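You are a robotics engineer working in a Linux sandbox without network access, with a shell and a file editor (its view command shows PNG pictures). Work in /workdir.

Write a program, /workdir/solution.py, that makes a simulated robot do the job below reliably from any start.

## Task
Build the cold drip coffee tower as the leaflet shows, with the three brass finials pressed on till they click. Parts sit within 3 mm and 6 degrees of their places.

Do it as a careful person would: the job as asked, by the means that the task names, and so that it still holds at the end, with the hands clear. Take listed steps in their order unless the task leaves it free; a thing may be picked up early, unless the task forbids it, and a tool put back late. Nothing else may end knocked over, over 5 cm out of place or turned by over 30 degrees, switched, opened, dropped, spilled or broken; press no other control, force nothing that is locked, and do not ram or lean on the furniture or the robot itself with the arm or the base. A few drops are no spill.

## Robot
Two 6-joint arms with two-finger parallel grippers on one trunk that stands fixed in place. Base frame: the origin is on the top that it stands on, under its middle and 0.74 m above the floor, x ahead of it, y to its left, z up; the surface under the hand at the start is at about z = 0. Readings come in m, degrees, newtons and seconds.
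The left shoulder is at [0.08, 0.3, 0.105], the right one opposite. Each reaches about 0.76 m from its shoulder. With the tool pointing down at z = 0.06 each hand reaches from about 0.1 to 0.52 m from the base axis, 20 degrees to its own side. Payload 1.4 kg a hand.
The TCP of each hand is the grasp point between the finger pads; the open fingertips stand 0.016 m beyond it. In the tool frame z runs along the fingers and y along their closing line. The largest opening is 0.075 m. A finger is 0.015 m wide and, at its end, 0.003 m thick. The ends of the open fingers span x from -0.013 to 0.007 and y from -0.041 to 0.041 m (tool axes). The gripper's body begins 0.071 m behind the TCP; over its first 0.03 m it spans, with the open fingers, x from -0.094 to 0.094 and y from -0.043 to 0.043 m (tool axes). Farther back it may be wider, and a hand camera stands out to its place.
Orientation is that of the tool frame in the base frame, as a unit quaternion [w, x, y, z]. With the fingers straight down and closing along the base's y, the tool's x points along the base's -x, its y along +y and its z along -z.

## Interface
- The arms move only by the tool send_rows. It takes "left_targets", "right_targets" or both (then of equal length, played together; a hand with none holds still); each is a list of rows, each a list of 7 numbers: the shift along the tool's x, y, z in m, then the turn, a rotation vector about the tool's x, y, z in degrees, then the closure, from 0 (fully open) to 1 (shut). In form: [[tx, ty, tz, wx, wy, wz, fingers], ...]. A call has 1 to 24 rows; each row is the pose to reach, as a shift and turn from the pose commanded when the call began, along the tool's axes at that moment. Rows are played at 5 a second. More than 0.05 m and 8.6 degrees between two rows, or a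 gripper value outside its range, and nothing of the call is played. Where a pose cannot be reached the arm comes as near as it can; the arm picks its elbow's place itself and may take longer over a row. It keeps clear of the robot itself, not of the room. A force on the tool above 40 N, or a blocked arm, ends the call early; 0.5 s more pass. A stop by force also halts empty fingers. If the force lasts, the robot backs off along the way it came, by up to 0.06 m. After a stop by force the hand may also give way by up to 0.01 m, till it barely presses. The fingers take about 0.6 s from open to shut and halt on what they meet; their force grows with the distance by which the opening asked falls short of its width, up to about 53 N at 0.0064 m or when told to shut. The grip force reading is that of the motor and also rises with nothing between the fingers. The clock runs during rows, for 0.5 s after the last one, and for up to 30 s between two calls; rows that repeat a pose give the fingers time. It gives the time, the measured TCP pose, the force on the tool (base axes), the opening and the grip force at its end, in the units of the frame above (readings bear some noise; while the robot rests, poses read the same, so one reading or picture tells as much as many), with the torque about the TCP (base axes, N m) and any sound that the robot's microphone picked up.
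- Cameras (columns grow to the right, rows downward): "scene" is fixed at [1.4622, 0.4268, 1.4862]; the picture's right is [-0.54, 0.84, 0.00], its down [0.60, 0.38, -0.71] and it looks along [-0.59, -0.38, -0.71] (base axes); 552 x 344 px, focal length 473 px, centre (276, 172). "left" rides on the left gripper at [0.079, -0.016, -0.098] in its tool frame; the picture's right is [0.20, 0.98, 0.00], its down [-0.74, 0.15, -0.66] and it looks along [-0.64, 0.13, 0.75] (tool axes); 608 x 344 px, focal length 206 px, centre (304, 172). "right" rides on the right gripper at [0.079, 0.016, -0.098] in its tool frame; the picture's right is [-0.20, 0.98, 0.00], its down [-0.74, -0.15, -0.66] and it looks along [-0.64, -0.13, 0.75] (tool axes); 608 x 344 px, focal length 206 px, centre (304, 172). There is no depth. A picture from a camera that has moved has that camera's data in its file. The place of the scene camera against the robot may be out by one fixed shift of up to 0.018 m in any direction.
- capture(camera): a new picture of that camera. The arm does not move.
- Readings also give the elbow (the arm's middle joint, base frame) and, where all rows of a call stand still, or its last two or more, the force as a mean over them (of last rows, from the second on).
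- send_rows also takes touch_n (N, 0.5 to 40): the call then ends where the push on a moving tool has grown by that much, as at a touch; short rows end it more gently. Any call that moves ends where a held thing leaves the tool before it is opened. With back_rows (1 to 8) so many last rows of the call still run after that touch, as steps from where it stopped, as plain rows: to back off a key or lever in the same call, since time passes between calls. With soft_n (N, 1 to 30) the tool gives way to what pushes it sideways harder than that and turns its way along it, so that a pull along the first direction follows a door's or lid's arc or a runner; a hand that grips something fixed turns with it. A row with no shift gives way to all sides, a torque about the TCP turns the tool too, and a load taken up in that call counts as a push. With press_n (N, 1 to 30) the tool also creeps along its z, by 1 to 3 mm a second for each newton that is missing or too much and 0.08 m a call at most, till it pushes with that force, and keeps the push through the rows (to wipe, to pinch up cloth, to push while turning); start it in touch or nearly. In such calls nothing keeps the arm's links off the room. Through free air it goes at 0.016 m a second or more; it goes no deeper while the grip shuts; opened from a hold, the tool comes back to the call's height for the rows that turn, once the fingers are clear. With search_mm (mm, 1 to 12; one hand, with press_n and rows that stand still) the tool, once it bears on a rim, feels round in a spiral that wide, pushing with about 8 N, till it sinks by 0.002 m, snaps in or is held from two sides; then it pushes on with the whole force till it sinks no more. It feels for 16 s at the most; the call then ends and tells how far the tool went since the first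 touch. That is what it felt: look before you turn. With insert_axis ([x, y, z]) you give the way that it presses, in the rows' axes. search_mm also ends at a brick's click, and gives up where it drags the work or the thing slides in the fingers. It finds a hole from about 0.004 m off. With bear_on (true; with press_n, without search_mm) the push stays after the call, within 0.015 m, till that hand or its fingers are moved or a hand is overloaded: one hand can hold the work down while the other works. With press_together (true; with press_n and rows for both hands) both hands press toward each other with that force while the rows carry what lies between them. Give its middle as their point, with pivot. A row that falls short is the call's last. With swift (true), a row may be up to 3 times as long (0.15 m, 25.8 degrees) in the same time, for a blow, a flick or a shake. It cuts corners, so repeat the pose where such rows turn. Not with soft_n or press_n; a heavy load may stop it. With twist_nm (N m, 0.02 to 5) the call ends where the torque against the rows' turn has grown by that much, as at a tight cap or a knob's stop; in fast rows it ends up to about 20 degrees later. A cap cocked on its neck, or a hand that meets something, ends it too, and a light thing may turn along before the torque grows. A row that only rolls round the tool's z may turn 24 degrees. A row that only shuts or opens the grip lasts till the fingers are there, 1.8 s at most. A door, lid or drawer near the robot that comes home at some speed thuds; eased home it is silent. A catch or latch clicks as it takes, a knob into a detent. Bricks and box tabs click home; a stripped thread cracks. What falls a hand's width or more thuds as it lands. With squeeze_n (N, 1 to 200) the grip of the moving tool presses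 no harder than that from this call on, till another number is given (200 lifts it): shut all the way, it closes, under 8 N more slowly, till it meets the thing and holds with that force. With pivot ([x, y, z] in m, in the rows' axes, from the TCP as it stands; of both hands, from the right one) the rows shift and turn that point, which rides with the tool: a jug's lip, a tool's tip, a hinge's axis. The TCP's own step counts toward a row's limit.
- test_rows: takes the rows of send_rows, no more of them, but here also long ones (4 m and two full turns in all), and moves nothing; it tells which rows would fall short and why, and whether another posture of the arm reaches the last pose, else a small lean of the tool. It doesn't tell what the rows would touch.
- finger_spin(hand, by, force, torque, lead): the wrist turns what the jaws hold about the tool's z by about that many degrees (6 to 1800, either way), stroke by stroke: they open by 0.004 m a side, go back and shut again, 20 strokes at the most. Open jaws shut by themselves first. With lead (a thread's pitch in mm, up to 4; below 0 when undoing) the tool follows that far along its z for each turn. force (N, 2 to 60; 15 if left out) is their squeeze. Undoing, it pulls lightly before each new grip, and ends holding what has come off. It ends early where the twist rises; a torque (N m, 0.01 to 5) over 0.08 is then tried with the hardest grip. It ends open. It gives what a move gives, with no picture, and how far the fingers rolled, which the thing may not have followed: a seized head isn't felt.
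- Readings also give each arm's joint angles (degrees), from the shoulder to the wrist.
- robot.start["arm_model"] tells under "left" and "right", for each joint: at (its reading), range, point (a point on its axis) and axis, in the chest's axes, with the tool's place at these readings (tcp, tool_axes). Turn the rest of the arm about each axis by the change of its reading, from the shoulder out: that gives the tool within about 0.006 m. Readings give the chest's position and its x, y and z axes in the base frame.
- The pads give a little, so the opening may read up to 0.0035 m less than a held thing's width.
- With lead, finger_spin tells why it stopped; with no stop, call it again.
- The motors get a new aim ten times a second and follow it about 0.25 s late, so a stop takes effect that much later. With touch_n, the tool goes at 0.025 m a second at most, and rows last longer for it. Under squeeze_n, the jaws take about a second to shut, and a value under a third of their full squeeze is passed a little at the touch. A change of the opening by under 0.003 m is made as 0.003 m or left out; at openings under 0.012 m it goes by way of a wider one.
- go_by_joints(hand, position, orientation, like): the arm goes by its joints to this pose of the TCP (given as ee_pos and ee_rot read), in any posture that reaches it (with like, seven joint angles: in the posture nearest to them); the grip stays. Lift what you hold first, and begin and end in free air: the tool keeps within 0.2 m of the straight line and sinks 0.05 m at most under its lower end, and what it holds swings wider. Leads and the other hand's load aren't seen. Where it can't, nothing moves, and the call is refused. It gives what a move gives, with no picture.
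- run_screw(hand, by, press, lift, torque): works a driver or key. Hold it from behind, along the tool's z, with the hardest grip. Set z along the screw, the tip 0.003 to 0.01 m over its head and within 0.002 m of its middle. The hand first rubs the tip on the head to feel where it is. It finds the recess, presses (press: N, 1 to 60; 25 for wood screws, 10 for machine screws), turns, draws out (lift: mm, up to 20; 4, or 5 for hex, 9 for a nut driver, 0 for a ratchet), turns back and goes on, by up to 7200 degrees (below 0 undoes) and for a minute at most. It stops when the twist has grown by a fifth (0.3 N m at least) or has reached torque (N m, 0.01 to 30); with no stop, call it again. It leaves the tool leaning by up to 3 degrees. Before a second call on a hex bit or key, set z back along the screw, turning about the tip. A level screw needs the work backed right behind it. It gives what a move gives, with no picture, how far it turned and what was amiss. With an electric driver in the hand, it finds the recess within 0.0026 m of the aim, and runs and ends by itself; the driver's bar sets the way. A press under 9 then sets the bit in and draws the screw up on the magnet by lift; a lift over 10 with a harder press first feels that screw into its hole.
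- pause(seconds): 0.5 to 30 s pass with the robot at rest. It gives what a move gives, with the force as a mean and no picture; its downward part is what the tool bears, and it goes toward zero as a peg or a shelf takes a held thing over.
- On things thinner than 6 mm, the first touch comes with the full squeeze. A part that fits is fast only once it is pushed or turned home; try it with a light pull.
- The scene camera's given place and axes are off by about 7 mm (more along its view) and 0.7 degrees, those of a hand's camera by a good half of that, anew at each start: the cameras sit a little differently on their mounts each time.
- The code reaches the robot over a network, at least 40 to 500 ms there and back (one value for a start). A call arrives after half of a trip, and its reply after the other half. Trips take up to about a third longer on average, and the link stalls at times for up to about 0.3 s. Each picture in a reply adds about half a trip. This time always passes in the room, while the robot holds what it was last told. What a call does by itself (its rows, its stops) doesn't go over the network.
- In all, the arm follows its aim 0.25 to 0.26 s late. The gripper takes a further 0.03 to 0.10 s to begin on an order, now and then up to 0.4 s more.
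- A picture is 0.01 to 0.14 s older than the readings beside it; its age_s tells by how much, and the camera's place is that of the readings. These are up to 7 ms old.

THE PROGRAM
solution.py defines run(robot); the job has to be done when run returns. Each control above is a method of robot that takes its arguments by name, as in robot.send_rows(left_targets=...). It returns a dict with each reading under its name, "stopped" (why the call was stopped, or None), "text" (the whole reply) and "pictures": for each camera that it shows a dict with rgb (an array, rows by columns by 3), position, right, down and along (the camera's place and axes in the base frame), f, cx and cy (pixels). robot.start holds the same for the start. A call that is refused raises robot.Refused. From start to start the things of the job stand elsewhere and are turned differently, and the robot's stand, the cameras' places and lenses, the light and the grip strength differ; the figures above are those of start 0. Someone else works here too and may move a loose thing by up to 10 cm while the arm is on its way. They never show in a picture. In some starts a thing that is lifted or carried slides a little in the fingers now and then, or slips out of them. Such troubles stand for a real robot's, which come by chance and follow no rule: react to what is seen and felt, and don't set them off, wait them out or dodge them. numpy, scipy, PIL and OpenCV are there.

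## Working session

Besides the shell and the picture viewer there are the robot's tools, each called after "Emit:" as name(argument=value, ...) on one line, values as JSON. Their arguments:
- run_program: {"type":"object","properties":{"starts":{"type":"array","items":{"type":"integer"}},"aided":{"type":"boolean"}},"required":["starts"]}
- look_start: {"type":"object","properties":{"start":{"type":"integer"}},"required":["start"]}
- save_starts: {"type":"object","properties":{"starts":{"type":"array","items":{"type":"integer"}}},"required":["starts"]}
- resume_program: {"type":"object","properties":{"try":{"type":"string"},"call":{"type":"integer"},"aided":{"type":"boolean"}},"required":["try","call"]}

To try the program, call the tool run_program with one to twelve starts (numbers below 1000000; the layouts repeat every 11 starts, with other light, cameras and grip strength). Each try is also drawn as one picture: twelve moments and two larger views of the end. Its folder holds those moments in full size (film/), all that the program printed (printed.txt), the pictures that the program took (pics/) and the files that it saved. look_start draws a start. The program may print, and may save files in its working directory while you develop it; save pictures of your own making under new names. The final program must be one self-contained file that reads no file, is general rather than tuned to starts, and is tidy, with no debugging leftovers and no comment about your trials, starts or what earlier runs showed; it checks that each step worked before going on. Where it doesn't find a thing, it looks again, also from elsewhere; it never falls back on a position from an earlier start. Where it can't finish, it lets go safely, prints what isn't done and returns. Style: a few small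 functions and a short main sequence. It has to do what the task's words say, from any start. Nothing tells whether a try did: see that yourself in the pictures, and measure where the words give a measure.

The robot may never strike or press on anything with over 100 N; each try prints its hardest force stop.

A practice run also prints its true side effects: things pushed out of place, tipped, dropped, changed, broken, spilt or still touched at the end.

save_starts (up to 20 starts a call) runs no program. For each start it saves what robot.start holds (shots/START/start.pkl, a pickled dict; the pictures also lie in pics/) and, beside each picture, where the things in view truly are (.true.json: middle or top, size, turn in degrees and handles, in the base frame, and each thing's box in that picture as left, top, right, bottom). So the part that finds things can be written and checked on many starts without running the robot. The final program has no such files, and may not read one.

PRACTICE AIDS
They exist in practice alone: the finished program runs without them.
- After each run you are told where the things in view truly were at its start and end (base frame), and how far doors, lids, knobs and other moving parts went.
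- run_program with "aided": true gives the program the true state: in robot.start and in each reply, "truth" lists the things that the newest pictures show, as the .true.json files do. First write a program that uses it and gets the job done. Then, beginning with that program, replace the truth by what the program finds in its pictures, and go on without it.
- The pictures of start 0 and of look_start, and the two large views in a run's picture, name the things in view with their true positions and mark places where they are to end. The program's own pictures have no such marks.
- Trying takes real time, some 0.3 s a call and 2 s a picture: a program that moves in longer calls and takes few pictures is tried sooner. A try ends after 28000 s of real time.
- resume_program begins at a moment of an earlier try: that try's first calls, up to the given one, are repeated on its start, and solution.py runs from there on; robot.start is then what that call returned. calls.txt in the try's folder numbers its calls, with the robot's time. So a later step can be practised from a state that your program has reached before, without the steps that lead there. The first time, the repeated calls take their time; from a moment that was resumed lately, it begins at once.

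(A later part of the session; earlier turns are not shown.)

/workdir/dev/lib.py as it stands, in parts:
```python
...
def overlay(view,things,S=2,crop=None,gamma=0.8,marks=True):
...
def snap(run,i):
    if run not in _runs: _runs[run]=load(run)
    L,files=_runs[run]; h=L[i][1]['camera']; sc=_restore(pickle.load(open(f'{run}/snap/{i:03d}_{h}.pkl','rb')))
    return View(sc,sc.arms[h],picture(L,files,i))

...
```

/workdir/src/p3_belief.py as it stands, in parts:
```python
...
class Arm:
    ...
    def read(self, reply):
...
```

Emit:
run_program(starts=[23,27,29,25,31,32,33,28], aided=true)

```text
start 23: the program ran to its end; ended at 1285 s after 788 calls; force stops 0; side effects: none; picture: runs/025_start23/film.png
truly, at the start (base frame, m): tower base middle [0.219, -0.272, 0.012], turned 81.0 degrees; drip dish middle [0.428, -0.171, 0.008], turned 99.0 degrees; small carafe middle [0.303, -0.104, 0.044], turned 74.0 degrees; white funnel middle [0.204, -0.096, 0.012], turned 115.0 degrees; pale post middle [0.241, -0.617, 0.091], turned 99.0 degrees; dark post middle [0.249, -0.667, 0.091], turned 99.0 degrees; pale post middle [0.191, -0.625, 0.091], turned 99.0 degrees; dark post middle [0.199, -0.675, 0.091], turned 99.0 degrees; pale post middle [0.142, -0.633, 0.091], turned 99.0 degrees; dark post middle [0.15, -0.683, 0.091], turned 99.0 degrees; tower shelf middle [0.403, -0.516, 0.006], turned 101.0 degrees; tower shelf middle [0.165, -0.475, 0.006], turned 93.0 degrees; coffee cylinder middle [0.436, 0.003, 0.048], turned 103.0 degrees; red spreader middle [0.189, 0.018, 0.01], turned 89.0 degrees; water globe middle [0.397, 0.11, 0.049], turned 104.0 degrees; drip needle middle [0.103, -0.691, 0.065], turned 99.0 degrees
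truly, at the end (base frame, m): tower base middle [0.281, -0.271, 0.012], turned 63.0 degrees; drip dish middle [0.296, -0.277, 0.027], turned 87.0 degrees; small carafe middle [0.295, -0.278, 0.066], turned 34.0 degrees; pale post middle [0.298, -0.346, 0.093], turned 93.0 degrees; dark post middle [0.298, -0.346, 0.23], turned -87.0 degrees; dark post middle [0.353, -0.242, 0.23], turned -114.0 degrees; pale post middle [0.352, -0.242, 0.093], turned 106.0 degrees; tower shelf middle [0.28, -0.271, 0.282], turned 62.0 degrees; tower shelf middle [0.296, -0.296, 0.155], turned -177.0 degrees; coffee cylinder middle [0.296, -0.28, 0.189], turned 63.0 degrees; steel filter middle [0.297, -0.28, 0.196], turned 36.0 degrees; red spreader middle [0.297, -0.28, 0.239], turned 15.0 degrees; water globe middle [0.295, -0.279, 0.321], turned 44.0 degrees; globe lid middle [0.294, -0.28, 0.372], turned -16.0 degrees; drip needle middle [0.294, -0.28, 0.338], turned 170.0 degrees; brass finial middle [0.298, -0.346, 0.302], turned -162.0 degrees
drip dish: the base is not where it was
The tower is built.
cpu 157 real 1000

start 27: the program ran to its end; ended at 1652 s after 916 calls; force stops 0; side effects: tower high0 on the floor; tower needle on the floor; picture: runs/025_start27/film.png
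truly, at the start (base frame, m): tower base middle [0.231, -0.28, 0.012], turned 100.0 degrees; drip dish middle [0.335, -0.112, 0.008], turned 84.0 degrees; pale post middle [0.164, -0.597, 0.091], turned 92.0 degrees; dark post middle [0.166, -0.647, 0.091], turned 92.0 degrees; pale post middle [0.114, -0.599, 0.091], turned 92.0 degrees; dark post middle [0.116, -0.649, 0.091], turned 92.0 degrees; pale post middle [0.064, -0.6, 0.091], turned 92.0 degrees; dark post middle [0.066, -0.65, 0.091], turned 92.0 degrees; tower shelf middle [0.299, -0.496, 0.006], turned 87.0 degrees; tower shelf middle [0.108, -0.475, 0.006], turned 90.0 degrees; coffee cylinder middle [0.314, -0.013, 0.048], turned 93.0 degrees; steel filter middle [0.21, 0.017, 0.031], turned 78.0 degrees; red spreader middle [0.1, -0.004, 0.01], turned 118.0 degrees; water globe middle [0.325, 0.098, 0.049], turned 62.0 degrees; globe lid middle [0.105, 0.079, 0.009], turned 90.0 degrees; drip needle middle [0.018, -0.653, 0.065], turned 92.0 degrees
truly, at the end (base frame, m): tower base middle [0.327, -0.273, 0.012], turned 99.0 degrees; drip dish middle [0.343, -0.271, 0.027], turned 47.0 degrees; small carafe middle [0.342, -0.271, 0.066], turned 47.0 degrees; white funnel middle [0.343, -0.272, 0.114], turned -100.0 degrees; pale post middle [0.393, -0.325, 0.093], turned 90.0 degrees; dark post middle [0.528, 0.126, -0.731], turned 124.0 degrees; pale post middle [0.369, -0.208, 0.093], turned 128.0 degrees; dark post middle [0.151, 0.163, 0.026], turned -127.0 degrees; pale post middle [0.273, -0.275, 0.093], turned -177.0 degrees; dark post middle [0.201, -0.091, 0.009], turned 24.0 degrees; tower shelf middle [0.254, -0.043, 0.018], turned 59.0 degrees; tower shelf middle [0.346, -0.282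, 0.156], turned -148.0 degrees; coffee cylinder middle [0.315, -0.296, 0.189], turned -36.0 degrees; steel filter middle [0.308, -0.311, 0.179], turned -42.0 degrees; red spreader middle [0.207, -0.41, 0.01], turned -133.0 degrees; water globe middle [0.177, 0.206, 0.043], turned 27.0 degrees
drip dish: the base is not where it was
needle: the lid is not where it was
needle: the lid is not where it was
needle: the lid is not where it was
needle: the lid is not where it was
needle: the lid is not where it was
needle: the lid is not where it was
needle: the lid is not where it was
needle: the lid is not where it was
Not done: needle
cpu 216 real 1325

start 29: the program ran to its end; ended at 1188 s after 803 calls; force stops 1, the hardest at 40 N; side effects: none; picture: runs/025_start29/film.png
truly, at the start (base frame, m): tower base middle [0.26, -0.216, 0.012], turned 96.0 degrees; drip dish middle [0.404, -0.051, 0.008], turned 74.0 degrees; small carafe middle [0.438, -0.177, 0.044], turned 86.0 degrees; white funnel middle [0.19, -0.057, 0.012], turned 87.0 degrees; pale post middle [0.305, -0.578, 0.091], turned 120.0 degrees; dark post middle [0.33, -0.621, 0.091], turned 120.0 degrees; pale post middle [0.262, -0.603, 0.091], turned 120.0 degrees; dark post middle [0.287, -0.646, 0.091], turned 120.0 degrees; pale post middle [0.219, -0.628, 0.091], turned 120.0 degrees; dark post middle [0.244, -0.671, 0.091], turned 120.0 degrees; tower shelf middle [0.447, -0.346, 0.006], turned 83.0 degrees; tower shelf middle [0.226, -0.43, 0.006], turned 97.0 degrees; coffee cylinder middle [0.488, 0.07, 0.048], turned 94.0 degrees; steel filter middle [0.371, 0.051, 0.031], turned 117.0 degrees; red spreader middle [0.27, 0.026, 0.01], turned 60.0 degrees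; water globe middle [0.47, 0.159, 0.049], turned 88.0 degrees
truly, at the end (base frame, m): tower base middle [0.267, -0.212, 0.012], turned 72.0 degrees; drip dish middle [0.283, -0.216, 0.027], turned 12.0 degrees; small carafe middle [0.283, -0.217, 0.066], turned 99.0 degrees; pale post middle [0.298, -0.284, 0.093], turned 117.0 degrees; dark post middle [0.298, -0.283, 0.23], turned -77.0 degrees; pale post middle [0.218, -0.197, 0.093], turned 178.0 degrees; dark post middle [0.333, -0.171, 0.23], turned -107.0 degrees; pale post middle [0.333, -0.171, 0.093], turned 115.0 degrees; dark post middle [0.218, -0.197, 0.23], turned -93.0 degrees; tower shelf middle [0.267, -0.212, 0.282], turned 73.0 degrees; tower shelf middle [0.286, -0.233, 0.155], turned -167.0 degrees; coffee cylinder middle [0.283, -0.217, 0.189], turned 63.0 degrees; steel filter middle [0.284, -0.217, 0.196], turned 101.0 degrees; red spreader middle [0.283, -0.217, 0.239], turned 13.0 degrees; water globe middle [0.283, -0.217, 0.321], turned 115.0 degrees; globe lid middle [0.282, -0.217, 0.372], turned 25.0 degrees
drip dish: the drip dish is not where it was
lower shelf: stopped in row 1 (right hand): the force on the tool passed its limit at 40 N (the readings are from after the stop); the commanded pose is now the measured one
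The tower is built.
cpu 179 real 1000

start 25: the program ran to its end; ended at 1290 s after 826 calls; force stops 0; side effects: none; picture: runs/025_start25/film.png
truly, at the start (base frame, m): tower base middle [0.24, -0.267, 0.012], turned 101.0 degrees; drip dish middle [0.398, -0.137, 0.008], turned 84.0 degrees; small carafe middle [0.294, -0.092, 0.044], turned 98.0 degrees; white funnel middle [0.183, -0.113, 0.012], turned 79.0 degrees; pale post middle [0.359, -0.615, 0.091], turned 86.0 degrees; dark post middle [0.356, -0.664, 0.091], turned 86.0 degrees; pale post middle [0.31, -0.611, 0.091], turned 86.0 degrees; dark post middle [0.306, -0.661, 0.091], turned 86.0 degrees; pale post middle [0.26, -0.607, 0.091], turned 86.0 degrees; dark post middle [0.256, -0.657, 0.091], turned 86.0 degrees; tower shelf middle [0.411, -0.471, 0.006], turned 96.0 degrees; tower shelf middle [0.217, -0.481, 0.006], turned 90.0 degrees; coffee cylinder middle [0.391, 0.05, 0.048], turned 94.0 degrees; steel filter middle [0.298, 0.016, 0.031], turned 107.0 degrees; red spreader middle [0.146, 0.017, 0.01], turned 101.0 degrees; water globe middle [0.4, 0.15, 0.049], turned 82.0 degrees
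truly, at the end (base frame, m): tower base middle [0.291, -0.264, 0.012], turned 101.0 degrees; drip dish middle [0.308, -0.261, 0.027], turned 65.0 degrees; small carafe middle [0.307, -0.261, 0.066], turned 64.0 degrees; white funnel middle [0.307, -0.261, 0.114], turned 30.0 degrees; pale post middle [0.351, -0.312, 0.093], turned 103.0 degrees; dark post middle [0.241, -0.274, 0.23], turned 146.0 degrees; pale post middle [0.33, -0.197, 0.093], turned 146.0 degrees; dark post middle [0.33, -0.197, 0.23], turned 164.0 degrees; pale post middle [0.241, -0.274, 0.093], turned 162.0 degrees; dark post middle [0.352, -0.312, 0.23], turned 132.0 degrees; tower shelf middle [0.291, -0.265, 0.282], turned 101.0 degrees; tower shelf middle [0.319, -0.274, 0.155], turned -139.0 degrees; coffee cylinder middle [0.308, -0.261, 0.189], turned 59.0 degrees; steel filter middle [0.308, -0.26, 0.196], turned 72.0 degrees; red spreader middle [0.309, -0.261, 0.239], turned -38.0 degrees; water globe middle [0.307, -0.261, 0.321], turned 51.0 degrees
The tower is built.
cpu 174 real 1051

start 31: the program ran to its end; ended at 1224 s after 593 calls; force stops 0; side effects: tower shelf0 on the floor; picture: runs/025_start31/film.png
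truly, at the start (base frame, m): tower base middle [0.232, -0.283, 0.012], turned 93.0 degrees; drip dish middle [0.286, -0.115, 0.008], turned 79.0 degrees; small carafe middle [0.176, -0.121, 0.044], turned 112.0 degrees; white funnel middle [-0.048, -0.234, 0.012], turned 69.0 degrees; pale post middle [0.249, -0.635, 0.091], turned 100.0 degrees; dark post middle [0.257, -0.684, 0.091], turned 100.0 degrees; pale post middle [0.2, -0.643, 0.091], turned 100.0 degrees; dark post middle [0.208, -0.693, 0.091], turned 100.0 degrees; pale post middle [0.15, -0.652, 0.091], turned 100.0 degrees; dark post middle [0.159, -0.701, 0.091], turned 100.0 degrees; tower shelf middle [0.284, -0.476, 0.006], turned 93.0 degrees; tower shelf middle [0.074, -0.477, 0.006], turned 86.0 degrees; coffee cylinder middle [0.313, 0.005, 0.048], turned 85.0 degrees; steel filter middle [0.198, 0.001, 0.031], turned 101.0 degrees; water globe middle [0.316, 0.106, 0.049], turned 82.0 degrees; globe lid middle [0.077, 0.082, 0.009], turned 75.0 degrees
truly, at the end (base frame, m): tower base middle [0.277, -0.284, 0.012], turned 93.0 degrees; drip dish middle [0.294, -0.283, 0.027], turned 38.0 degrees; small carafe middle [0.292, -0.283, 0.066], turned 56.0 degrees; white funnel middle [0.293, -0.283, 0.114], turned -32.0 degrees; pale post middle [0.33, -0.341, 0.093], turned 93.0 degrees; dark post middle [0.33, -0.341, 0.23], turned -102.0 degrees; pale post middle [0.325, -0.223, 0.093], turned 137.0 degrees; dark post middle [0.325, -0.224, 0.23], turned -87.0 degrees; pale post middle [0.226, -0.287, 0.093], turned 168.0 degrees; dark post middle [0.226, -0.287, 0.23], turned -134.0 degrees; tower shelf middle [0.302, -0.298, 0.155], turned -148.0 degrees; coffee cylinder middle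 [0.294, -0.284, 0.189], turned 45.0 degrees; steel filter middle [0.294, -0.284, 0.196], turned 43.0 degrees; red spreader middle [0.293, -0.284, 0.239], turned -61.0 degrees; water globe middle [0.316, 0.106, 0.049], turned 82.0 degrees; globe lid middle [0.077, 0.082, 0.009], turned 75.0 degrees
dark post 1: out of reach
upper shelf: the shelf has slid in the fingers
upper shelf: the shelf needs another hold
upper shelf: the shelf has slid in the fingers
upper shelf: the shelf needs another hold
upper shelf: the shelf is not where it was
upper shelf: there is no way to hold the shelf
upper shelf: there is no way to hold the shelf
upper shelf: there is no way to hold the shelf
Not done: upper shelf, finial 1, finial 2, finial 3, globe, lid, needle
cpu 154 real 896

start 32: the program ran to its end; ended at 1193 s after 768 calls; force stops 0; side effects: none; picture: runs/025_start32/film.png
truly, at the start (base frame, m): tower base middle [0.307, -0.285, 0.012], turned 95.0 degrees; drip dish middle [0.412, -0.109, 0.008], turned 98.0 degrees; small carafe middle [0.292, -0.085, 0.044], turned 90.0 degrees; pale post middle [0.28, -0.614, 0.091], turned 104.0 degrees; dark post middle [0.291, -0.663, 0.091], turned 104.0 degrees; pale post middle [0.231, -0.626, 0.091], turned 104.0 degrees; dark post middle [0.243, -0.674, 0.091], turned 104.0 degrees; pale post middle [0.182, -0.638, 0.091], turned 104.0 degrees; dark post middle [0.194, -0.686, 0.091], turned 104.0 degrees; tower shelf middle [0.404, -0.485, 0.006], turned 91.0 degrees; tower shelf middle [0.13, -0.473, 0.006], turned 89.0 degrees; coffee cylinder middle [0.388, -0.008, 0.048], turned 86.0 degrees; steel filter middle [0.295, 0.02, 0.031], turned 100.0 degrees; red spreader middle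 [0.173, 0.016, 0.01], turned 86.0 degrees; water globe middle [0.351, 0.139, 0.049], turned 90.0 degrees; globe lid middle [0.214, 0.128, 0.009], turned 87.0 degrees
truly, at the end (base frame, m): tower base middle [0.307, -0.285, 0.012], turned 95.0 degrees; drip dish middle [0.324, -0.285, 0.027], turned 58.0 degrees; small carafe middle [0.324, -0.285, 0.066], turned 51.0 degrees; pale post middle [0.363, -0.34, 0.093], turned 96.0 degrees; dark post middle [0.363, -0.34, 0.23], turned -84.0 degrees; dark post middle [0.352, -0.223, 0.23], turned -84.0 degrees; pale post middle [0.352, -0.222, 0.093], turned -70.0 degrees; dark post middle [0.257, -0.29, 0.23], turned -129.0 degrees; tower shelf middle [0.308, -0.286, 0.282], turned 95.0 degrees; tower shelf middle [0.334, -0.297, 0.155], turned -145.0 degrees; coffee cylinder middle [0.325, -0.284, 0.189], turned 48.0 degrees; steel filter middle [0.326, -0.284, 0.196], turned 45.0 degrees; water globe middle [0.325, -0.285, 0.321], turned 36.0 degrees; globe lid middle [0.324, -0.285, 0.372], turned 17.0 degrees; drip needle middle [0.324, -0.285, 0.338], turned -174.0 degrees; brass finial middle [0.363, -0.34, 0.302], turned -145.0 degrees
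The tower is built.
cpu 151 real 990

start 33: the program ran to its end; ended at 1605 s after 1184 calls; force stops 0; side effects: none; picture: runs/025_start33/film.png
truly, at the start (base frame, m): tower base middle [0.26, -0.222, 0.012], turned 88.0 degrees; drip dish middle [0.482, -0.194, 0.008], turned 124.0 degrees; small carafe middle [0.336, -0.058, 0.044], turned 60.0 degrees; white funnel middle [0.221, -0.066, 0.012], turned 111.0 degrees; pale post middle [0.345, -0.621, 0.091], turned 77.0 degrees; dark post middle [0.334, -0.67, 0.091], turned 77.0 degrees; pale post middle [0.297, -0.61, 0.091], turned 77.0 degrees; dark post middle [0.285, -0.659, 0.091], turned 77.0 degrees; pale post middle [0.248, -0.599, 0.091], turned 77.0 degrees; dark post middle [0.237, -0.647, 0.091], turned 77.0 degrees; tower shelf middle [0.448, -0.403, 0.006], turned 79.0 degrees; tower shelf middle [0.228, -0.442, 0.006], turned 87.0 degrees; coffee cylinder middle [0.463, -0.049, 0.048], turned 75.0 degrees; steel filter middle [0.334, 0.062, 0.031], turned 105.0 degrees; red spreader middle [0.189, 0.04, 0.01], turned 107.0 degrees; water globe middle [0.433, 0.149, 0.049], turned 73.0 degrees
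truly, at the end (base frame, m): tower base middle [0.261, -0.223, 0.012], turned 73.0 degrees; drip dish middle [0.277, -0.227, 0.027], turned 124.0 degrees; small carafe middle [0.277, -0.228, 0.066], turned 30.0 degrees; pale post middle [0.293, -0.294, 0.093], turned 105.0 degrees; dark post middle [0.213, -0.208, 0.23], turned -167.0 degrees; pale post middle [0.327, -0.181, 0.093], turned 121.0 degrees; dark post middle [0.327, -0.181, 0.23], turned 134.0 degrees; pale post middle [0.213, -0.208, 0.093], turned -137.0 degrees; dark post middle [0.293, -0.293, 0.23], turned 104.0 degrees; tower shelf middle [0.262, -0.222, 0.282], turned 73.0 degrees; tower shelf middle [0.281, -0.243, 0.155], turned -167.0 degrees; coffee cylinder middle [0.278, -0.227, 0.189], turned 96.0 degrees; steel filter middle [0.278, -0.228, 0.196], turned 74.0 degrees; water globe middle [0.278, -0.226, 0.321], turned 101.0 degrees; globe lid middle [0.277, -0.226, 0.372], turned 54.0 degrees; drip needle middle [0.277, -0.226, 0.338], turned -175.0 degrees
upper shelf: the shelf has slid in the fingers
upper shelf: the shelf needs another hold
finial 3: the finial needs another hold
needle: the needle does not go in
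The tower is built.
cpu 262 real 1466

start 28: the program ran to its end; ended at 1117 s after 705 calls; force stops 0; side effects: none; picture: runs/025_start28/film.png
truly, at the start (base frame, m): tower base middle [0.305, -0.274, 0.012], turned 92.0 degrees; drip dish middle [0.394, -0.122, 0.008], turned 94.0 degrees; small carafe middle [0.291, -0.117, 0.044], turned 73.0 degrees; white funnel middle [0.199, -0.107, 0.012], turned 81.0 degrees; pale post middle [0.268, -0.6, 0.091], turned 92.0 degrees; dark post middle [0.27, -0.65, 0.091], turned 92.0 degrees; pale post middle [0.218, -0.602, 0.091], turned 92.0 degrees; dark post middle [0.22, -0.652, 0.091], turned 92.0 degrees; pale post middle [0.168, -0.604, 0.091], turned 92.0 degrees; dark post middle [0.17, -0.654, 0.091], turned 92.0 degrees; tower shelf middle [0.396, -0.493, 0.006], turned 93.0 degrees; tower shelf middle [0.184, -0.465, 0.006], turned 90.0 degrees; coffee cylinder middle [0.416, -0.024, 0.048], turned 101.0 degrees; steel filter middle [0.333, 0.008, 0.031], turned 97.0 degrees; red spreader middle [0.155, 0.013, 0.01], turned 110.0 degrees; water globe middle [0.395, 0.108, 0.049], turned 114.0 degrees
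truly, at the end (base frame, m): tower base middle [0.305, -0.274, 0.012], turned 92.0 degrees; drip dish middle [0.322, -0.272, 0.027], turned 67.0 degrees; small carafe middle [0.322, -0.274, 0.066], turned 31.0 degrees; pale post middle [0.358, -0.331, 0.093], turned 93.0 degrees; pale post middle [0.353, -0.214, 0.093], turned 137.0 degrees; dark post middle [0.353, -0.214, 0.23], turned 153.0 degrees; dark post middle [0.358, -0.331, 0.23], turned 124.0 degrees; tower shelf middle [0.305, -0.275, 0.282], turned 92.0 degrees; tower shelf middle [0.33, -0.288, 0.155], turned -148.0 degrees; coffee cylinder middle [0.321, -0.274, 0.189], turned 59.0 degrees; steel filter middle [0.32, -0.275, 0.196], turned 52.0 degrees; red spreader middle [0.32, -0.274, 0.239], turned -58.0 degrees; water globe middle [0.321, -0.273, 0.321], turned 71.0 degrees; globe lid middle [0.32, -0.274, 0.372], turned 33.0 degrees; drip needle middle [0.32, -0.273, 0.338], turned 167.0 degrees; brass finial middle [0.358, -0.331, 0.302], turned -148.0 degrees
The tower is built.
cpu 153 real 939
```

```bash
cd /workdir; awk '/STEP globe/{p=1} p' runs/025_start27/say.txt | grep -v "press \|TEXT" | cut -c1-200 | head -50; echo ======; awk '/STEP dark post 1/{p=1} /STEP dark post 2/{p=0} /STEP upper/{p=1} p' runs/025_start31/say.txt | cut -c1-230 | head -70
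```

```text
[652 1082s 875r] STEP globe
[654 1090s 878r] choose globe [58.      1.1961  0.8379] [0.3275 0.0922 0.    ] 0
[657 1096s 880r] pick [0.75] [ 1.8 -2.9 36.7  8.2 -2.3 -7. ]
[659 1098s 881r] pick [0.74] [ 0.4 -0.8 11.3 -0.6 -1.6  3.5]
[661 1101s 882r] closed 0.0482 [-0.1 -0.2  0.4  0.4 -1.8 -5.3]
[663 1103s 884r] lifted 0.0481 [0.71] [ 1.1 -0.3  0.3  2.5 21.2 10.8]
[668 1115s 895r] hover [0.44 0.54 0.63 0.59] [-1.6  0.6 33. ] 1.6 sd [0.4 0.5 0.3] lag [-0.2 -0.4 -0.4 -1.4 -0.3 -0.1]
[673 1120s 900r] near [0.34 0.39 0.59 0.59] [ 0.9  0.  20.9] 0.2 sd [0.3 0.4 0.2] lag [ 0.4 -0.2 -0.7 -1.3 -0.   0.1]
[678 1124s 904r] near [0.27 0.56 0.59 0.49] [-0.9 -0.6 21.5] 0.5 sd [0.2 0.4 0.2] lag [-0.2 -0.1 -0.9 -1.3 -0.4  0.2]
[683 1128s 907r] near [0.32 0.6  0.56 0.51] [ 1.7 -1.7 20.6] 0.4 sd [0.2 0.3 0.2] lag [ 0.1 -0.7 -0.3 -1.8 -0.3  0.2]
[686 1132s 912r] down [0.24 0.7  0.28 0.49] [-1.5 -1.1  1.4] 0.5 sd [0.3 0.3 0.2] lag [-0.2 -0.6 -0.1 -1.8 -0.5 -0.3]
[690 1137s 916r] after [ nan 0.88 0.3  0.63] [-0.3  0.3  1. ] 0.5 sd [0.3 0.7 0.3] lag [-0.2  0.3 -0.6  0.5 -0.4 -0.3]
[690 1137s 916r] STEP lid
[692 1144s 918r] choose lid [50.      0.9875  1.1714] [0.1095 0.0739 0.    ] 0
[696 1153s 921r] pick [0.94] [-3.7  1.3 30.4  2.1 12.2 -6.9]
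[698 1154s 922r] pick [0.92] [-0.   1.4 10.7  7.1  1.4 -3.9]
[700 1157s 923r] closed 0.0548 [ 0.8  0.7 -0.2  4.2 -9.3  2.1]
[702 1159s 924r] lifted 0.0548 [0.92] [ 0.6  0.3 -0.4 -5.7 12.1  8. ]
[708 1174s 935r] hover [0.8  0.78 0.62 0.76] [ 0.5  2.7 28.1] 2.7 sd [0.5 0.3 0.2] lag [ 0.1 -0.4  0.2 -0.4  0.3  0.4]
[713 1179s 938r] near [0.76 0.79 0.55 0.68] [ 1.3  0.6 10.2] 0.5 sd [0.4 0.2 0.2] lag [ 0.2 -0.4  0.1 -0.3  0.1 -0.2]
[717 1182s 941r] near [0.71 0.71 0.45 0.74] [ 0.1  0.7 11. ] 0.2 sd [0.4 0.2 0.2] lag [ 0.1  0.1 -0.6  0.   0.   0.3]
[720 1184s 944r] down [0.57 0.78 0.46 0.91] [-0.5 -0.2 -0.1] 0.7 sd [0.4 0.2 0.2] lag [-0.1 -0.1 -0.2 -0.2 -0.2 -0.1]
[724 1188s 950r] after [0.72 0.97 0.41 0.93] [-0.6 -0.4 -0.3] 0.8 sd [0.3 0.2 0.2] lag [-0.   0.2 -0.4  0.3  0.1  0. ]
[724 1188s 950r] STEP needle
[726 1196s 953r] choose needle [80.      1.185   0.6412] [ 0.0318 -0.6506  0.0052] 2
[730 1204s 956r] pick [0.65  nan] [-0.8  1.2 40.3  8.5  0.1 -2.8]
[733 1207s 957r] pick [0.86  nan] [-1.9 -0.7 15.2 -3.9 14.8  9.2]
[738 1212s 958r] closed 0.0188 [ 0.6 -0.4 -0.9 -3.6 -0.9 -2.9]
[740 1214s 960r] lifted 0.0188 [0.69] [ 1.1  0.3  0.5 -0.6  0.2  2.2]
[746 1230s 969r] hover [ nan 0.83 0.22 0.43] [ -4.3 -11.5 116.2] 0.8 sd [4.9 2.8 1.5] lag [ 0.3  0.1 -0.8 -0.3 -0.2 -0. ]
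[746 1230s 969r] TROUBLE needle the lid is not where it was 
[756 1248s 1018r] find base:0.40@0.342,-0.272,0.000 L0 base:0.35@0.343,-0.274,-0.001 L2* base:0.34@0.326,-0.270,0.000 L0 base:0.25@0.324,-0.272,-0.002 L4* base:0.22@0.363,-0.095,0.000 L0 base:0.22@0.2
[786 1316s 1064r] find base:0.83@0.336,-0.270,0.000 L0 base:0.77@0.345,-0.271,0.000 L0 base:0.70@0.346,-0.271,-0.000 L1* base:0.62@0.336,-0.270,0.002 L4* base:0.39@0.230,-0.008,0.000 L0 base:0.33@0.23
[793 1342s 1076r] hover [ nan 0.2  0.05 0.32] [  0.4  -2.5 119.1] 0.6 sd [7.9 6.4 4.3] lag [-0.3  0.2 -0.6 -0.4 -0.6  0.2]
[793 1342s 1076r] TROUBLE needle the lid is not where it was 
[804 1365s 1099r] find base:0.85@0.330,-0.269,0.000 L0 base:0.85@0.343,-0.269,0.000 L0 base:0.75@0.345,-0.269,0.001 L1* base:0.73@0.329,-0.270,-0.002 L1* base:0.22@0.321,-0.316,0.000 L0 base:0.09@0.19
[812 1390s 1112r] hover [ nan 0.3  0.29 0.03] [ -2.5  -3.2 117.5] 1.3 sd [9.3 7.8 4.2] lag [ 0.1 -0.2 -0.1 -0.5 -0.  -0.3]
[812 1390s 1112r] TROUBLE needle the lid is not where it was 
[822 1409s 1133r] find base:0.87@0.335,-0.264,0.000 L0 base:0.81@0.325,-0.265,0.000 L0 base:0.77@0.325,-0.267,0.001 L3* base:0.65@0.339,-0.266,0.002 L3* base:0.22@0.272,-0.312,0.000 L0 base:0.14@0.284
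[830 1439s 1149r] hover [ nan 0.28 0.19 0.22] [ -1.1  -2.8 116.4] 1.0 sd [11.   9.6  5.7] lag [ 0.1  0.6 -1.3 -0.2 -0.2 -0.3]
[830 1439s 1149r] TROUBLE needle the lid is not where it was 
[842 1464s 1180r] find base:0.83@0.323,-0.267,0.000 L0 base:0.81@0.335,-0.265,0.000 L0 base:0.73@0.335,-0.264,-0.001 L1* base:0.70@0.321,-0.266,-0.003 L1*
[850 1490s 1194r] hover [ nan 0.25 0.28 0.36] [ -0.8  -1.7 118.2] 0.9 sd [12.3 10.9  5.9] lag [ 0.4  0.2 -0.7 -0.4  0.4 -0.3]
[850 1490s 1194r] TROUBLE needle the lid is not where it was 
[860 1508s 1212r] find base:0.81@0.330,-0.264,0.000 L0 base:0.74@0.320,-0.265,0.000 L0 base:0.71@0.330,-0.264,-0.002 L1* base:0.70@0.329,-0.262,0.000 L0 base:0.69@0.318,-0.265,-0.005 L1* base:0.61@0.3
[868 1536s 1228r] hover [ nan 0.22 0.2  0.16] [ -1.8  -0.1 118.3] 0.7 sd [13.5 12.1  6.5] lag [ 0.1  0.2 -0.7 -0.5 -0.3 -0.2]
[868 1536s 1228r] TROUBLE needle the lid is not where it was 
[878 1554s 1251r] find base:0.83@0.332,-0.261,0.000 L0 base:0.76@0.322,-0.264,0.000 L0 base:0.72@0.333,-0.263,0.002 L2* base:0.67@0.321,-0.266,0.000 L2* base:0.17@0.286,-0.328,0.000 L0 base:0.09@0.286
[886 1582s 1267r] hover [ nan 0.23 0.31 0.29] [ -0.2  -1.3 118. ] 0.7 sd [14.6 13.1  7. ] lag [ 0.6  0.6 -1.6  0.2  0.7  0.1]
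[886 1582s 1267r] TROUBLE needle the lid is not where it was 
======
[385 743s 590r] STEP dark post 1
[387 753s 593r] choose dark post [35.      0.9665  0.9492] [ 0.1627 -0.7011  0.022 ] 0
[390 760s 596r] pick [0.98 1.  ] [  17.2    2.7   85.   -26.8 -233.1   -7.9]
[390 760s 596r] TROUBLE dark post 1 out of reach 
[393 765s 598r] choose dark post [35.      0.8717  0.9495] [ 0.257  -0.6879  0.0212] 0
[397 774s 602r] pick [1.   0.98] [ 1.6  5.4 87.  11.8  5.3  0.8]
[399 777s 604r] pick [0.93 0.9 ] [ 0.9 -0.7 35.8  1.4 -2.7  0.6]
[402 782s 606r] closed 0.0164 [-0.6 -1.5 -0.2 -7.2  1.3  1.3]
[404 785s 609r] lifted 0.0164 [0.69] [ -0.9  -0.2   1.3   7.8 -22.5  -5.6]
[410 802s 623r] hover [0.59 0.68 0.72 0.89] [ 0.7 -3.2 32.6] 1.7 sd [0.3 0.3 0.3] lag [ 0.2 -0.3  0.3 -0.2 -0.1  0. ]
[415 808s 628r] near [0.58 0.66 0.69 0.84] [ 0.2  0.6 19.2] 0.1 sd [0.2 0.2 0.3] lag [-0.1 -0.7  0.6 -0.7 -0.3 -0. ]
[418 812s 635r] down [0.49 0.67 0.65 0.89] [0.9 0.3 0. ] 0.4 sd [0.2 0.2 0.3] lag [-0.1 -0.5  1.1 -0.6 -0.3 -0.3]
[422 820s 641r] after [ nan 0.98 0.64 0.89] [0.6 0.7 0.2] 0.5 sd [0.2 0.7 0.4] lag [ 0.1 -0.3  0.2 -0.2  0.   0.1]
[477 943s 729r] STEP upper shelf
[479 952s 732r] choose shelf [43.      1.0757  1.0515] [ 0.3011 -0.4748  0.    ] 0
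[482 958s 735r] pick [0.65] [ -3.8  -2.5  32.  -13.2  -4.1   1.2]
[484 961s 736r] pick [0.65] [ 1.1 -0.4 10.1 -1.4 -2.6 -0.2]
[488 967s 739r] closed 0.036 [-0.2  0.1 -0.6  2.2  4.3  2.8]
[490 969s 741r] lifted 0.0352 [0.71] [  -4.    -0.3    0.6  -79.8 -126.9  -37.3]
[495 984s 751r] slide? [0.46 0.3  0.7  0.21 0.68 0.11 0.35 0.11] -12.6
[495 984s 751r] TROUBLE upper shelf the shelf has slid in the fingers 
[498 995s 764r] free place 133 2.5
[506 1015s 775r] laid [0.7421] [ 0.3302 -0.0637  0.    ] 0.0
[506 1015s 775r] TROUBLE upper shelf the shelf needs another hold 
[509 1020s 777r] choose shelf [40.      1.1369  1.0513] [ 0.3302 -0.0637  0.    ] 0
[512 1025s 779r] pick [0.72] [ 0.3  0.  27.6 -5.7  7.1 -0.8]
[514 1027s 781r] pick [0.6] [-1.5 -1.7 13.5  4.7  5.8  0.4]
[518 1034s 783r] closed 0.036 [-1.6  1.8  1.2  3.8  8.3  1. ]
[520 1036s 785r] lifted 0.0352 [0.66] [ -4.3  -0.3   2.2 -55.3 -64.3 -61.3]
[525 1050s 795r] slide? [0.38 0.35 0.73 0.18 0.71 0.06 0.72 0.06] -13.9
[525 1050s 795r] TROUBLE upper shelf the shelf has slid in the fingers 
[528 1061s 806r] free place 128 2.5
[535 1081s 816r] TEXT heard: thud
[537 1083s 817r] laid [0.] [ 0.4501 -0.0783  0.    ] 0.0
[537 1083s 817r] TROUBLE upper shelf the shelf needs another hold 
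[540 1088s 819r] choose shelf [40.      1.0319  1.0519] [ 0.4501 -0.0783  0.    ] 0
[543 1093s 821r] pick [0.] [-0.4 -0.4 32.2 -2.8  8.4 -0.4]
[543 1093s 821r] TROUBLE upper shelf the shelf is not where it was 
[555 1119s 839r] find shel:0.40@0.293,-0.273,0.024 L0 shel:0.37@0.276,-0.296,0.000 L0 shel:0.34@0.276,-0.293,0.003 L5* shel:0.29@0.292,-0.273,0.033 L1* shel:0.28@0.291,-0.276,0.155 L4* shel:0.28@0.258,-0.231,0.160 L0 shel:0.26@0.2
[581 1188s 884r] find shel:0.64@0.283,-0.290,0.009 L4* shel:0.58@0.292,-0.286,0.153 L0* shel:0.53@0.290,-0.284,0.160 L0 shel:0.46@0.284,-0.291,0.000 L0 shel:0.46@0.298,-0.309,0.024 L0 shel:0.41@0.281,-0.280,0.024 L0 shel:0.39@0.27
[582 1207s 890r] TROUBLE upper shelf there is no way to hold the shelf 
[585 1212s 891r] TROUBLE upper shelf there is no way to hold the shelf 
[588 1217s 893r] TROUBLE upper shelf there is no way to hold the shelf 
```

```bash
cd /workdir; for r in runs/02[145]_*; do echo -n "$r: "; awk '/STEP/{p=0} /STEP (upper|lower) shelf/{p=1; printf "\n   "} p&&/choose/{printf "t%s ",$6} p&&/closed/{printf "c%s ",$5} p&&/lifted/{$1=$2=$3=$4="";printf "%s ",$0} p&&/ hover /{match($0,/\] [0-9.]+ sd/); printf "L%s | ",substr($0,RSTART+2,RLENGTH-5)} p&&/slide/{printf "SLIDE %s | ",$NF}' $r/say.txt; echo; done 2>/dev/null | grep -v "^$" | tr -s ' ' | cut -c1-220
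```

```text
runs/021_start11: 
 t[25. c0.0354 0.0354 [0.74] [ 1.5 -0.1 -1.2 -0.1 -12. 31.4] L0.7 | 
 t[30. t[thing tchoose 
runs/021_start12: 
runs/021_start13: 
 t[25. c0.035 0.035 [0.66] [ 1.6 1.1 -1.6 3.9 -17.4 27.9] L1.1 | 
 t[40. c0.0354 0.0354 [0.77] [ 1.3 0.4 -0.9 -2.1 0.3 13.3] L1.1 | 
runs/021_start14: 
runs/021_start15: 
runs/021_start16: 
runs/021_start17: 
runs/021_start18: 
runs/021_start19: 
runs/021_start20: 
runs/021_start21: 
runs/024_start13: 
 t[25. c0.0354 0.0354 [0.58] [ 2. 1.6 -2.3 -5.6 -18.6 41. ] L1.1 | 
 t[43. c0.0357 0.0357 [0.77] [ 2.2 1. -1.1 -1.9 -6.3 10.1] L2.1 | 
runs/024_start23: 
 t[25. c0.0361 0.0361 [0.62] [ -0.5 -3. -1.7 -41.7 0.5 94. ] L0.5 | 
 t[43. c0.0356 0.0356 [0.79] [-0.2 -1.3 -0.1 -6.5 -1.4 8. ] L0.8 | 
runs/024_start25: 
 t[25. c0.0351 0.0351 [0.66] [ 1.5 -1.7 -1.3 0.7 -11.6 0.1] L0.9 | 
 t[43. c0.0362 0.036 [0.76] [ 1.2 -1.2 0. -9.7 -18.8 -27.4] L0.3 | 
runs/024_start26: 
 t[25. c0.0353 0.0353 [0.71] [-0.7 -1.4 -0.6 -9.5 4.7 12.6] L0.6 | 
 t[40. c0.036 0.036 [0.76] [ 2.7 0.3 -0.1 1.9 -12.4 18.4] L0.5 | 
runs/024_start27: 
 t[25. c0.036 0.036 [0.56] [ -0.6 -0.2 -1.7 -32.2 11.9 95. ] L0.6 | 
 t[43. c0.0359 0.0352 [0.48] [ 0.3 -1. -0.6 12.7 -73.2 -59.3] L14.1 | 
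runs/024_start28: 
 t[25. c0.0359 0.0359 [0.59] [ -0.4 -0.2 -1.7 -19.5 12.8 99.1] L1.6 | 
 t[43. c0.0359 0.0359 [0.8] [ 0.9 0.4 -0.4 1.5 -10.3 13.4] L3.5 | 
runs/024_start29: 
 t[25. c0.0351 0.0351 [0.62] [ 1.6 -1.2 -0.6 -0.5 -7. -10.8] L0.3 | 
 t[43. c0.0361 0.036 [0.75] [ 2.1 0. -0.8 7.8 -23.2 19. ] L0.6 | 
runs/024_start30: 
 t[25. c0.0352 0.0352 [0.71] [ -0.4 -1.8 -2. -12.7 6.5 19.9] L0.6 | 
 t[43. c0.0363 0.0359 [0.77] [ 2.7 0.4 -0.7 6.3 -26.1 18.2] L0.7 | 
runs/025_start23: 
 t[25. c0.0361 0.0361 [0.61] [ -1.3 -0.7 1.6 -34.8 -28.8 -93.4] L0.5 | SLIDE 0.5 | 
 t[35. c0.0354 0.0354 [0.77] [-1.8 -0.5 2.2 4.1 -3.3 -5.3] L7.4 | 
runs/025_start25: 
 t[25. c0.036 0.036 [0.49] [ -0.2 -1.2 1.7 -27. -25.5 -87.3] L1.6 | 
 t[43. c0.0356 0.0356 [0.74] [-1.1 -0.2 1.5 2.7 -4.9 1.5] L5.2 | 
runs/025_start27: 
 t[25. c0.0354 0.0353 [0.64] [ -1.7 0.3 1.9 -10.2 -24. -38.5] L0.7 | 
 t[35. c0.0353 0.0353 [0.77] [-1. -0.7 1.3 11.7 1.7 11.4] L6.9 | 
runs/025_start28: 
 t[25. c0.0362 0.0362 [0.6] [ -1.3 -1.1 2. -29.5 -21.7 -95.3] L1.1 | SLIDE 0.1 | 
 t[40. c0.0362 0.0362 [0.69] [ -1.2 -0.6 0.9 -25.2 -8.4 -34.7] L3.4 | 
runs/025_start29: 
 t[25. t[25. c0.0353 0.0352 [0.61] [-1.1 -0.4 0.5 7.7 2.9 24.6] L4.1 | 
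 t[43. c0.0362 0.0361 [0.68] [ -0.6 -0.6 0.6 -26.7 -26.6 -27.3] L7.2 | SLIDE -0.9 | 
runs/025_start31: 
 t[25. c0.0352 0.0352 [0.71] [ -1.9 -0.8 2.1 -3.7 -8.3 -10. ] L4.8 | 
 t[43. c0.036 0.0352 [0.71] [ -4. -0.3 0.6 -79.8 -126.9 -37.3] SLIDE -12.6 | t[40. c0.036 0.0352 [0.66] [ -4.3 -0.3 2.2 -55.3 -64.3 -61.3] SLIDE -13.9 | t[40. 
runs/025_start32: 
 t[25. c0.0352 0.0352 [0.75] [ -1.7 -0.1 1.6 5.9 -10.1 3.8] L1.0 | 
 t[40. c0.0357 0.0357 [0.76] [-1.3 -0.1 1.5 -3.7 -2.7 -8.1] L4.8 | 
runs/025_start33: 
 t[25. c0.0352 0.0351 [0.68] [ -1.4 -0.7 2.3 -12.6 -4. -2. ] L4.1 | SLIDE -0.5 | 
 t[40. c0.0358 0.0352 [0.76] [ -5.2 -0. 0. -61. -81.9 -31.5] SLIDE -15.7 | t[35. c0.0354 0.0354 [0.76] [-0.8 -0.7 0.8 0.3 -2.1 -9.6] L9.3 | SLIDE 0.2 | 
```

View /workdir/runs/025_start27/film.png

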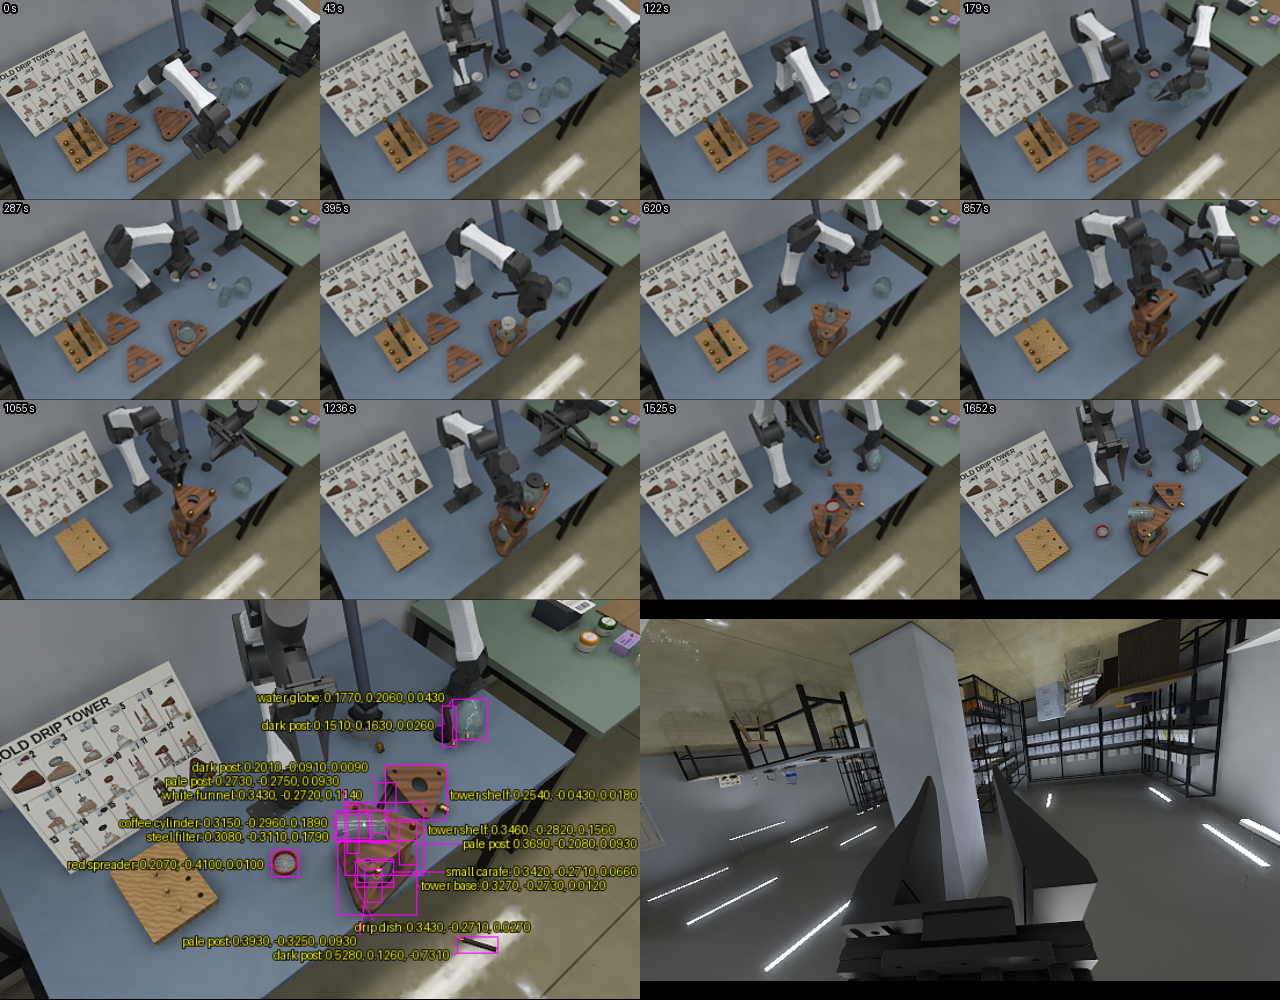

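```bash
cd /workdir; export OMP_NUM_THREADS=1 OPENBLAS_NUM_THREADS=1; cat dev/sv.py; cat dev/mont.py; python3 - <<'E'
exec(open('/workdir/dev/lib.py').read())
run='runs/025_start27'; ims=[]
for i in (667,668,723,724,745,746):
    v=snap(run,i); sc=v.scene
    ims.append(overlay(v,[t for t in sc.things if t.known and (t.built or t is sc.arms['right'].load)]+[v.arm.fingers],S=1.3) if 0 else cv2.resize(overlay(v,[t for t in sc.things if t.known and (t.built or t is sc.arms['right'].load)]+[v.arm.fingers],S=2)[:, 200:1016],None,fx=0.8,fy=0.8,interpolation=cv2.INTER_AREA))
cv2.imwrite('v/a.png',np.vstack([np.hstack(ims[k:k+2]) for k in (0,2,4)])[...,::-1])
E
```

```text
"""python3 dev/sv.py run kind[,kind] radius calls... : refit and overlay, cropped round the first kind"""
from lib import *
def caps(run): return sorted(int(os.path.basename(f).split('_')[0]) for f in glob.glob(run+'/snap/[0-9]*.pkl'))
def show(run,kinds,r,calls,cols=2,W=700,fit=True):
    ims=[]
    for i in calls:
        v=snap(run,i); sc=v.scene; R=sc.arms['right']
        ts=[t for k in kinds for t in sc.things if t.parent and (t.kind==k or t.built==k or k=='load' and t is R.load)]
        if fit: v.fit(v.arm.fingers); sh=[v.fit(t,need=0.3) for t in ts]; print(i,v.arm.hand,np.array(sh,float).round(2))
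        m=v.project(carry(R.pose,np.array([[0,0,0.015]])))[0][0]
        m=np.clip(m,[r,r*0.75],[608-r,344-r*0.75])
        im=overlay(v,ts+[R.fingers],4,(m[0]-r,m[1]-r*0.75,m[0]+r,m[1]+r*0.75))
        ims.append(cv2.resize(im,(W,W*3//4),interpolation=cv2.INTER_AREA))
    mont(ims,cols,1,labels=calls)
if __name__=='__main__':
    run='runs/'+sys.argv[1]
    if len(sys.argv)==2: print(caps(run)); sys.exit()
    calls=[int(c) for c in sys.argv[4:]]
    show(run,sys.argv[2].split(','),float(sys.argv[3]),calls,2 if len(calls)<5 else 3,700 if len(calls)<5 else 500)
import cv2, numpy as np, sys
def mont(ims,cols=2,scale=1.0,out='/workdir/v/a.png',labels=None):
    ims=[cv2.imread(i) if isinstance(i,str) else np.ascontiguousarray(i[...,::-1]) for i in ims]
    ims=[cv2.resize(i,None,fx=scale,fy=scale,interpolation=cv2.INTER_CUBIC if scale>=1 else cv2.INTER_AREA) for i in ims]
    H=max(i.shape[0] for i in ims); W=max(i.shape[1] for i in ims)
    rows=(len(ims)+cols-1)//cols
    M=np.zeros((rows*H,cols*W,3),np.uint8)
    for k,i in enumerate(ims):
        if labels: cv2.putText(i,str(labels[k]),(3,14),0,0.5,(0,255,255),1)
        M[k//cols*H:k//cols*H+i.shape[0],k%cols*W:k%cols*W+i.shape[1]]=i
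    cv2.imwrite(out,M)
if __name__=='__main__':
    import os
    mont(sys.argv[3:],int(sys.argv[1]),float(sys.argv[2]),labels=[os.path.basename(f) for f in sys.argv[3:]])
```

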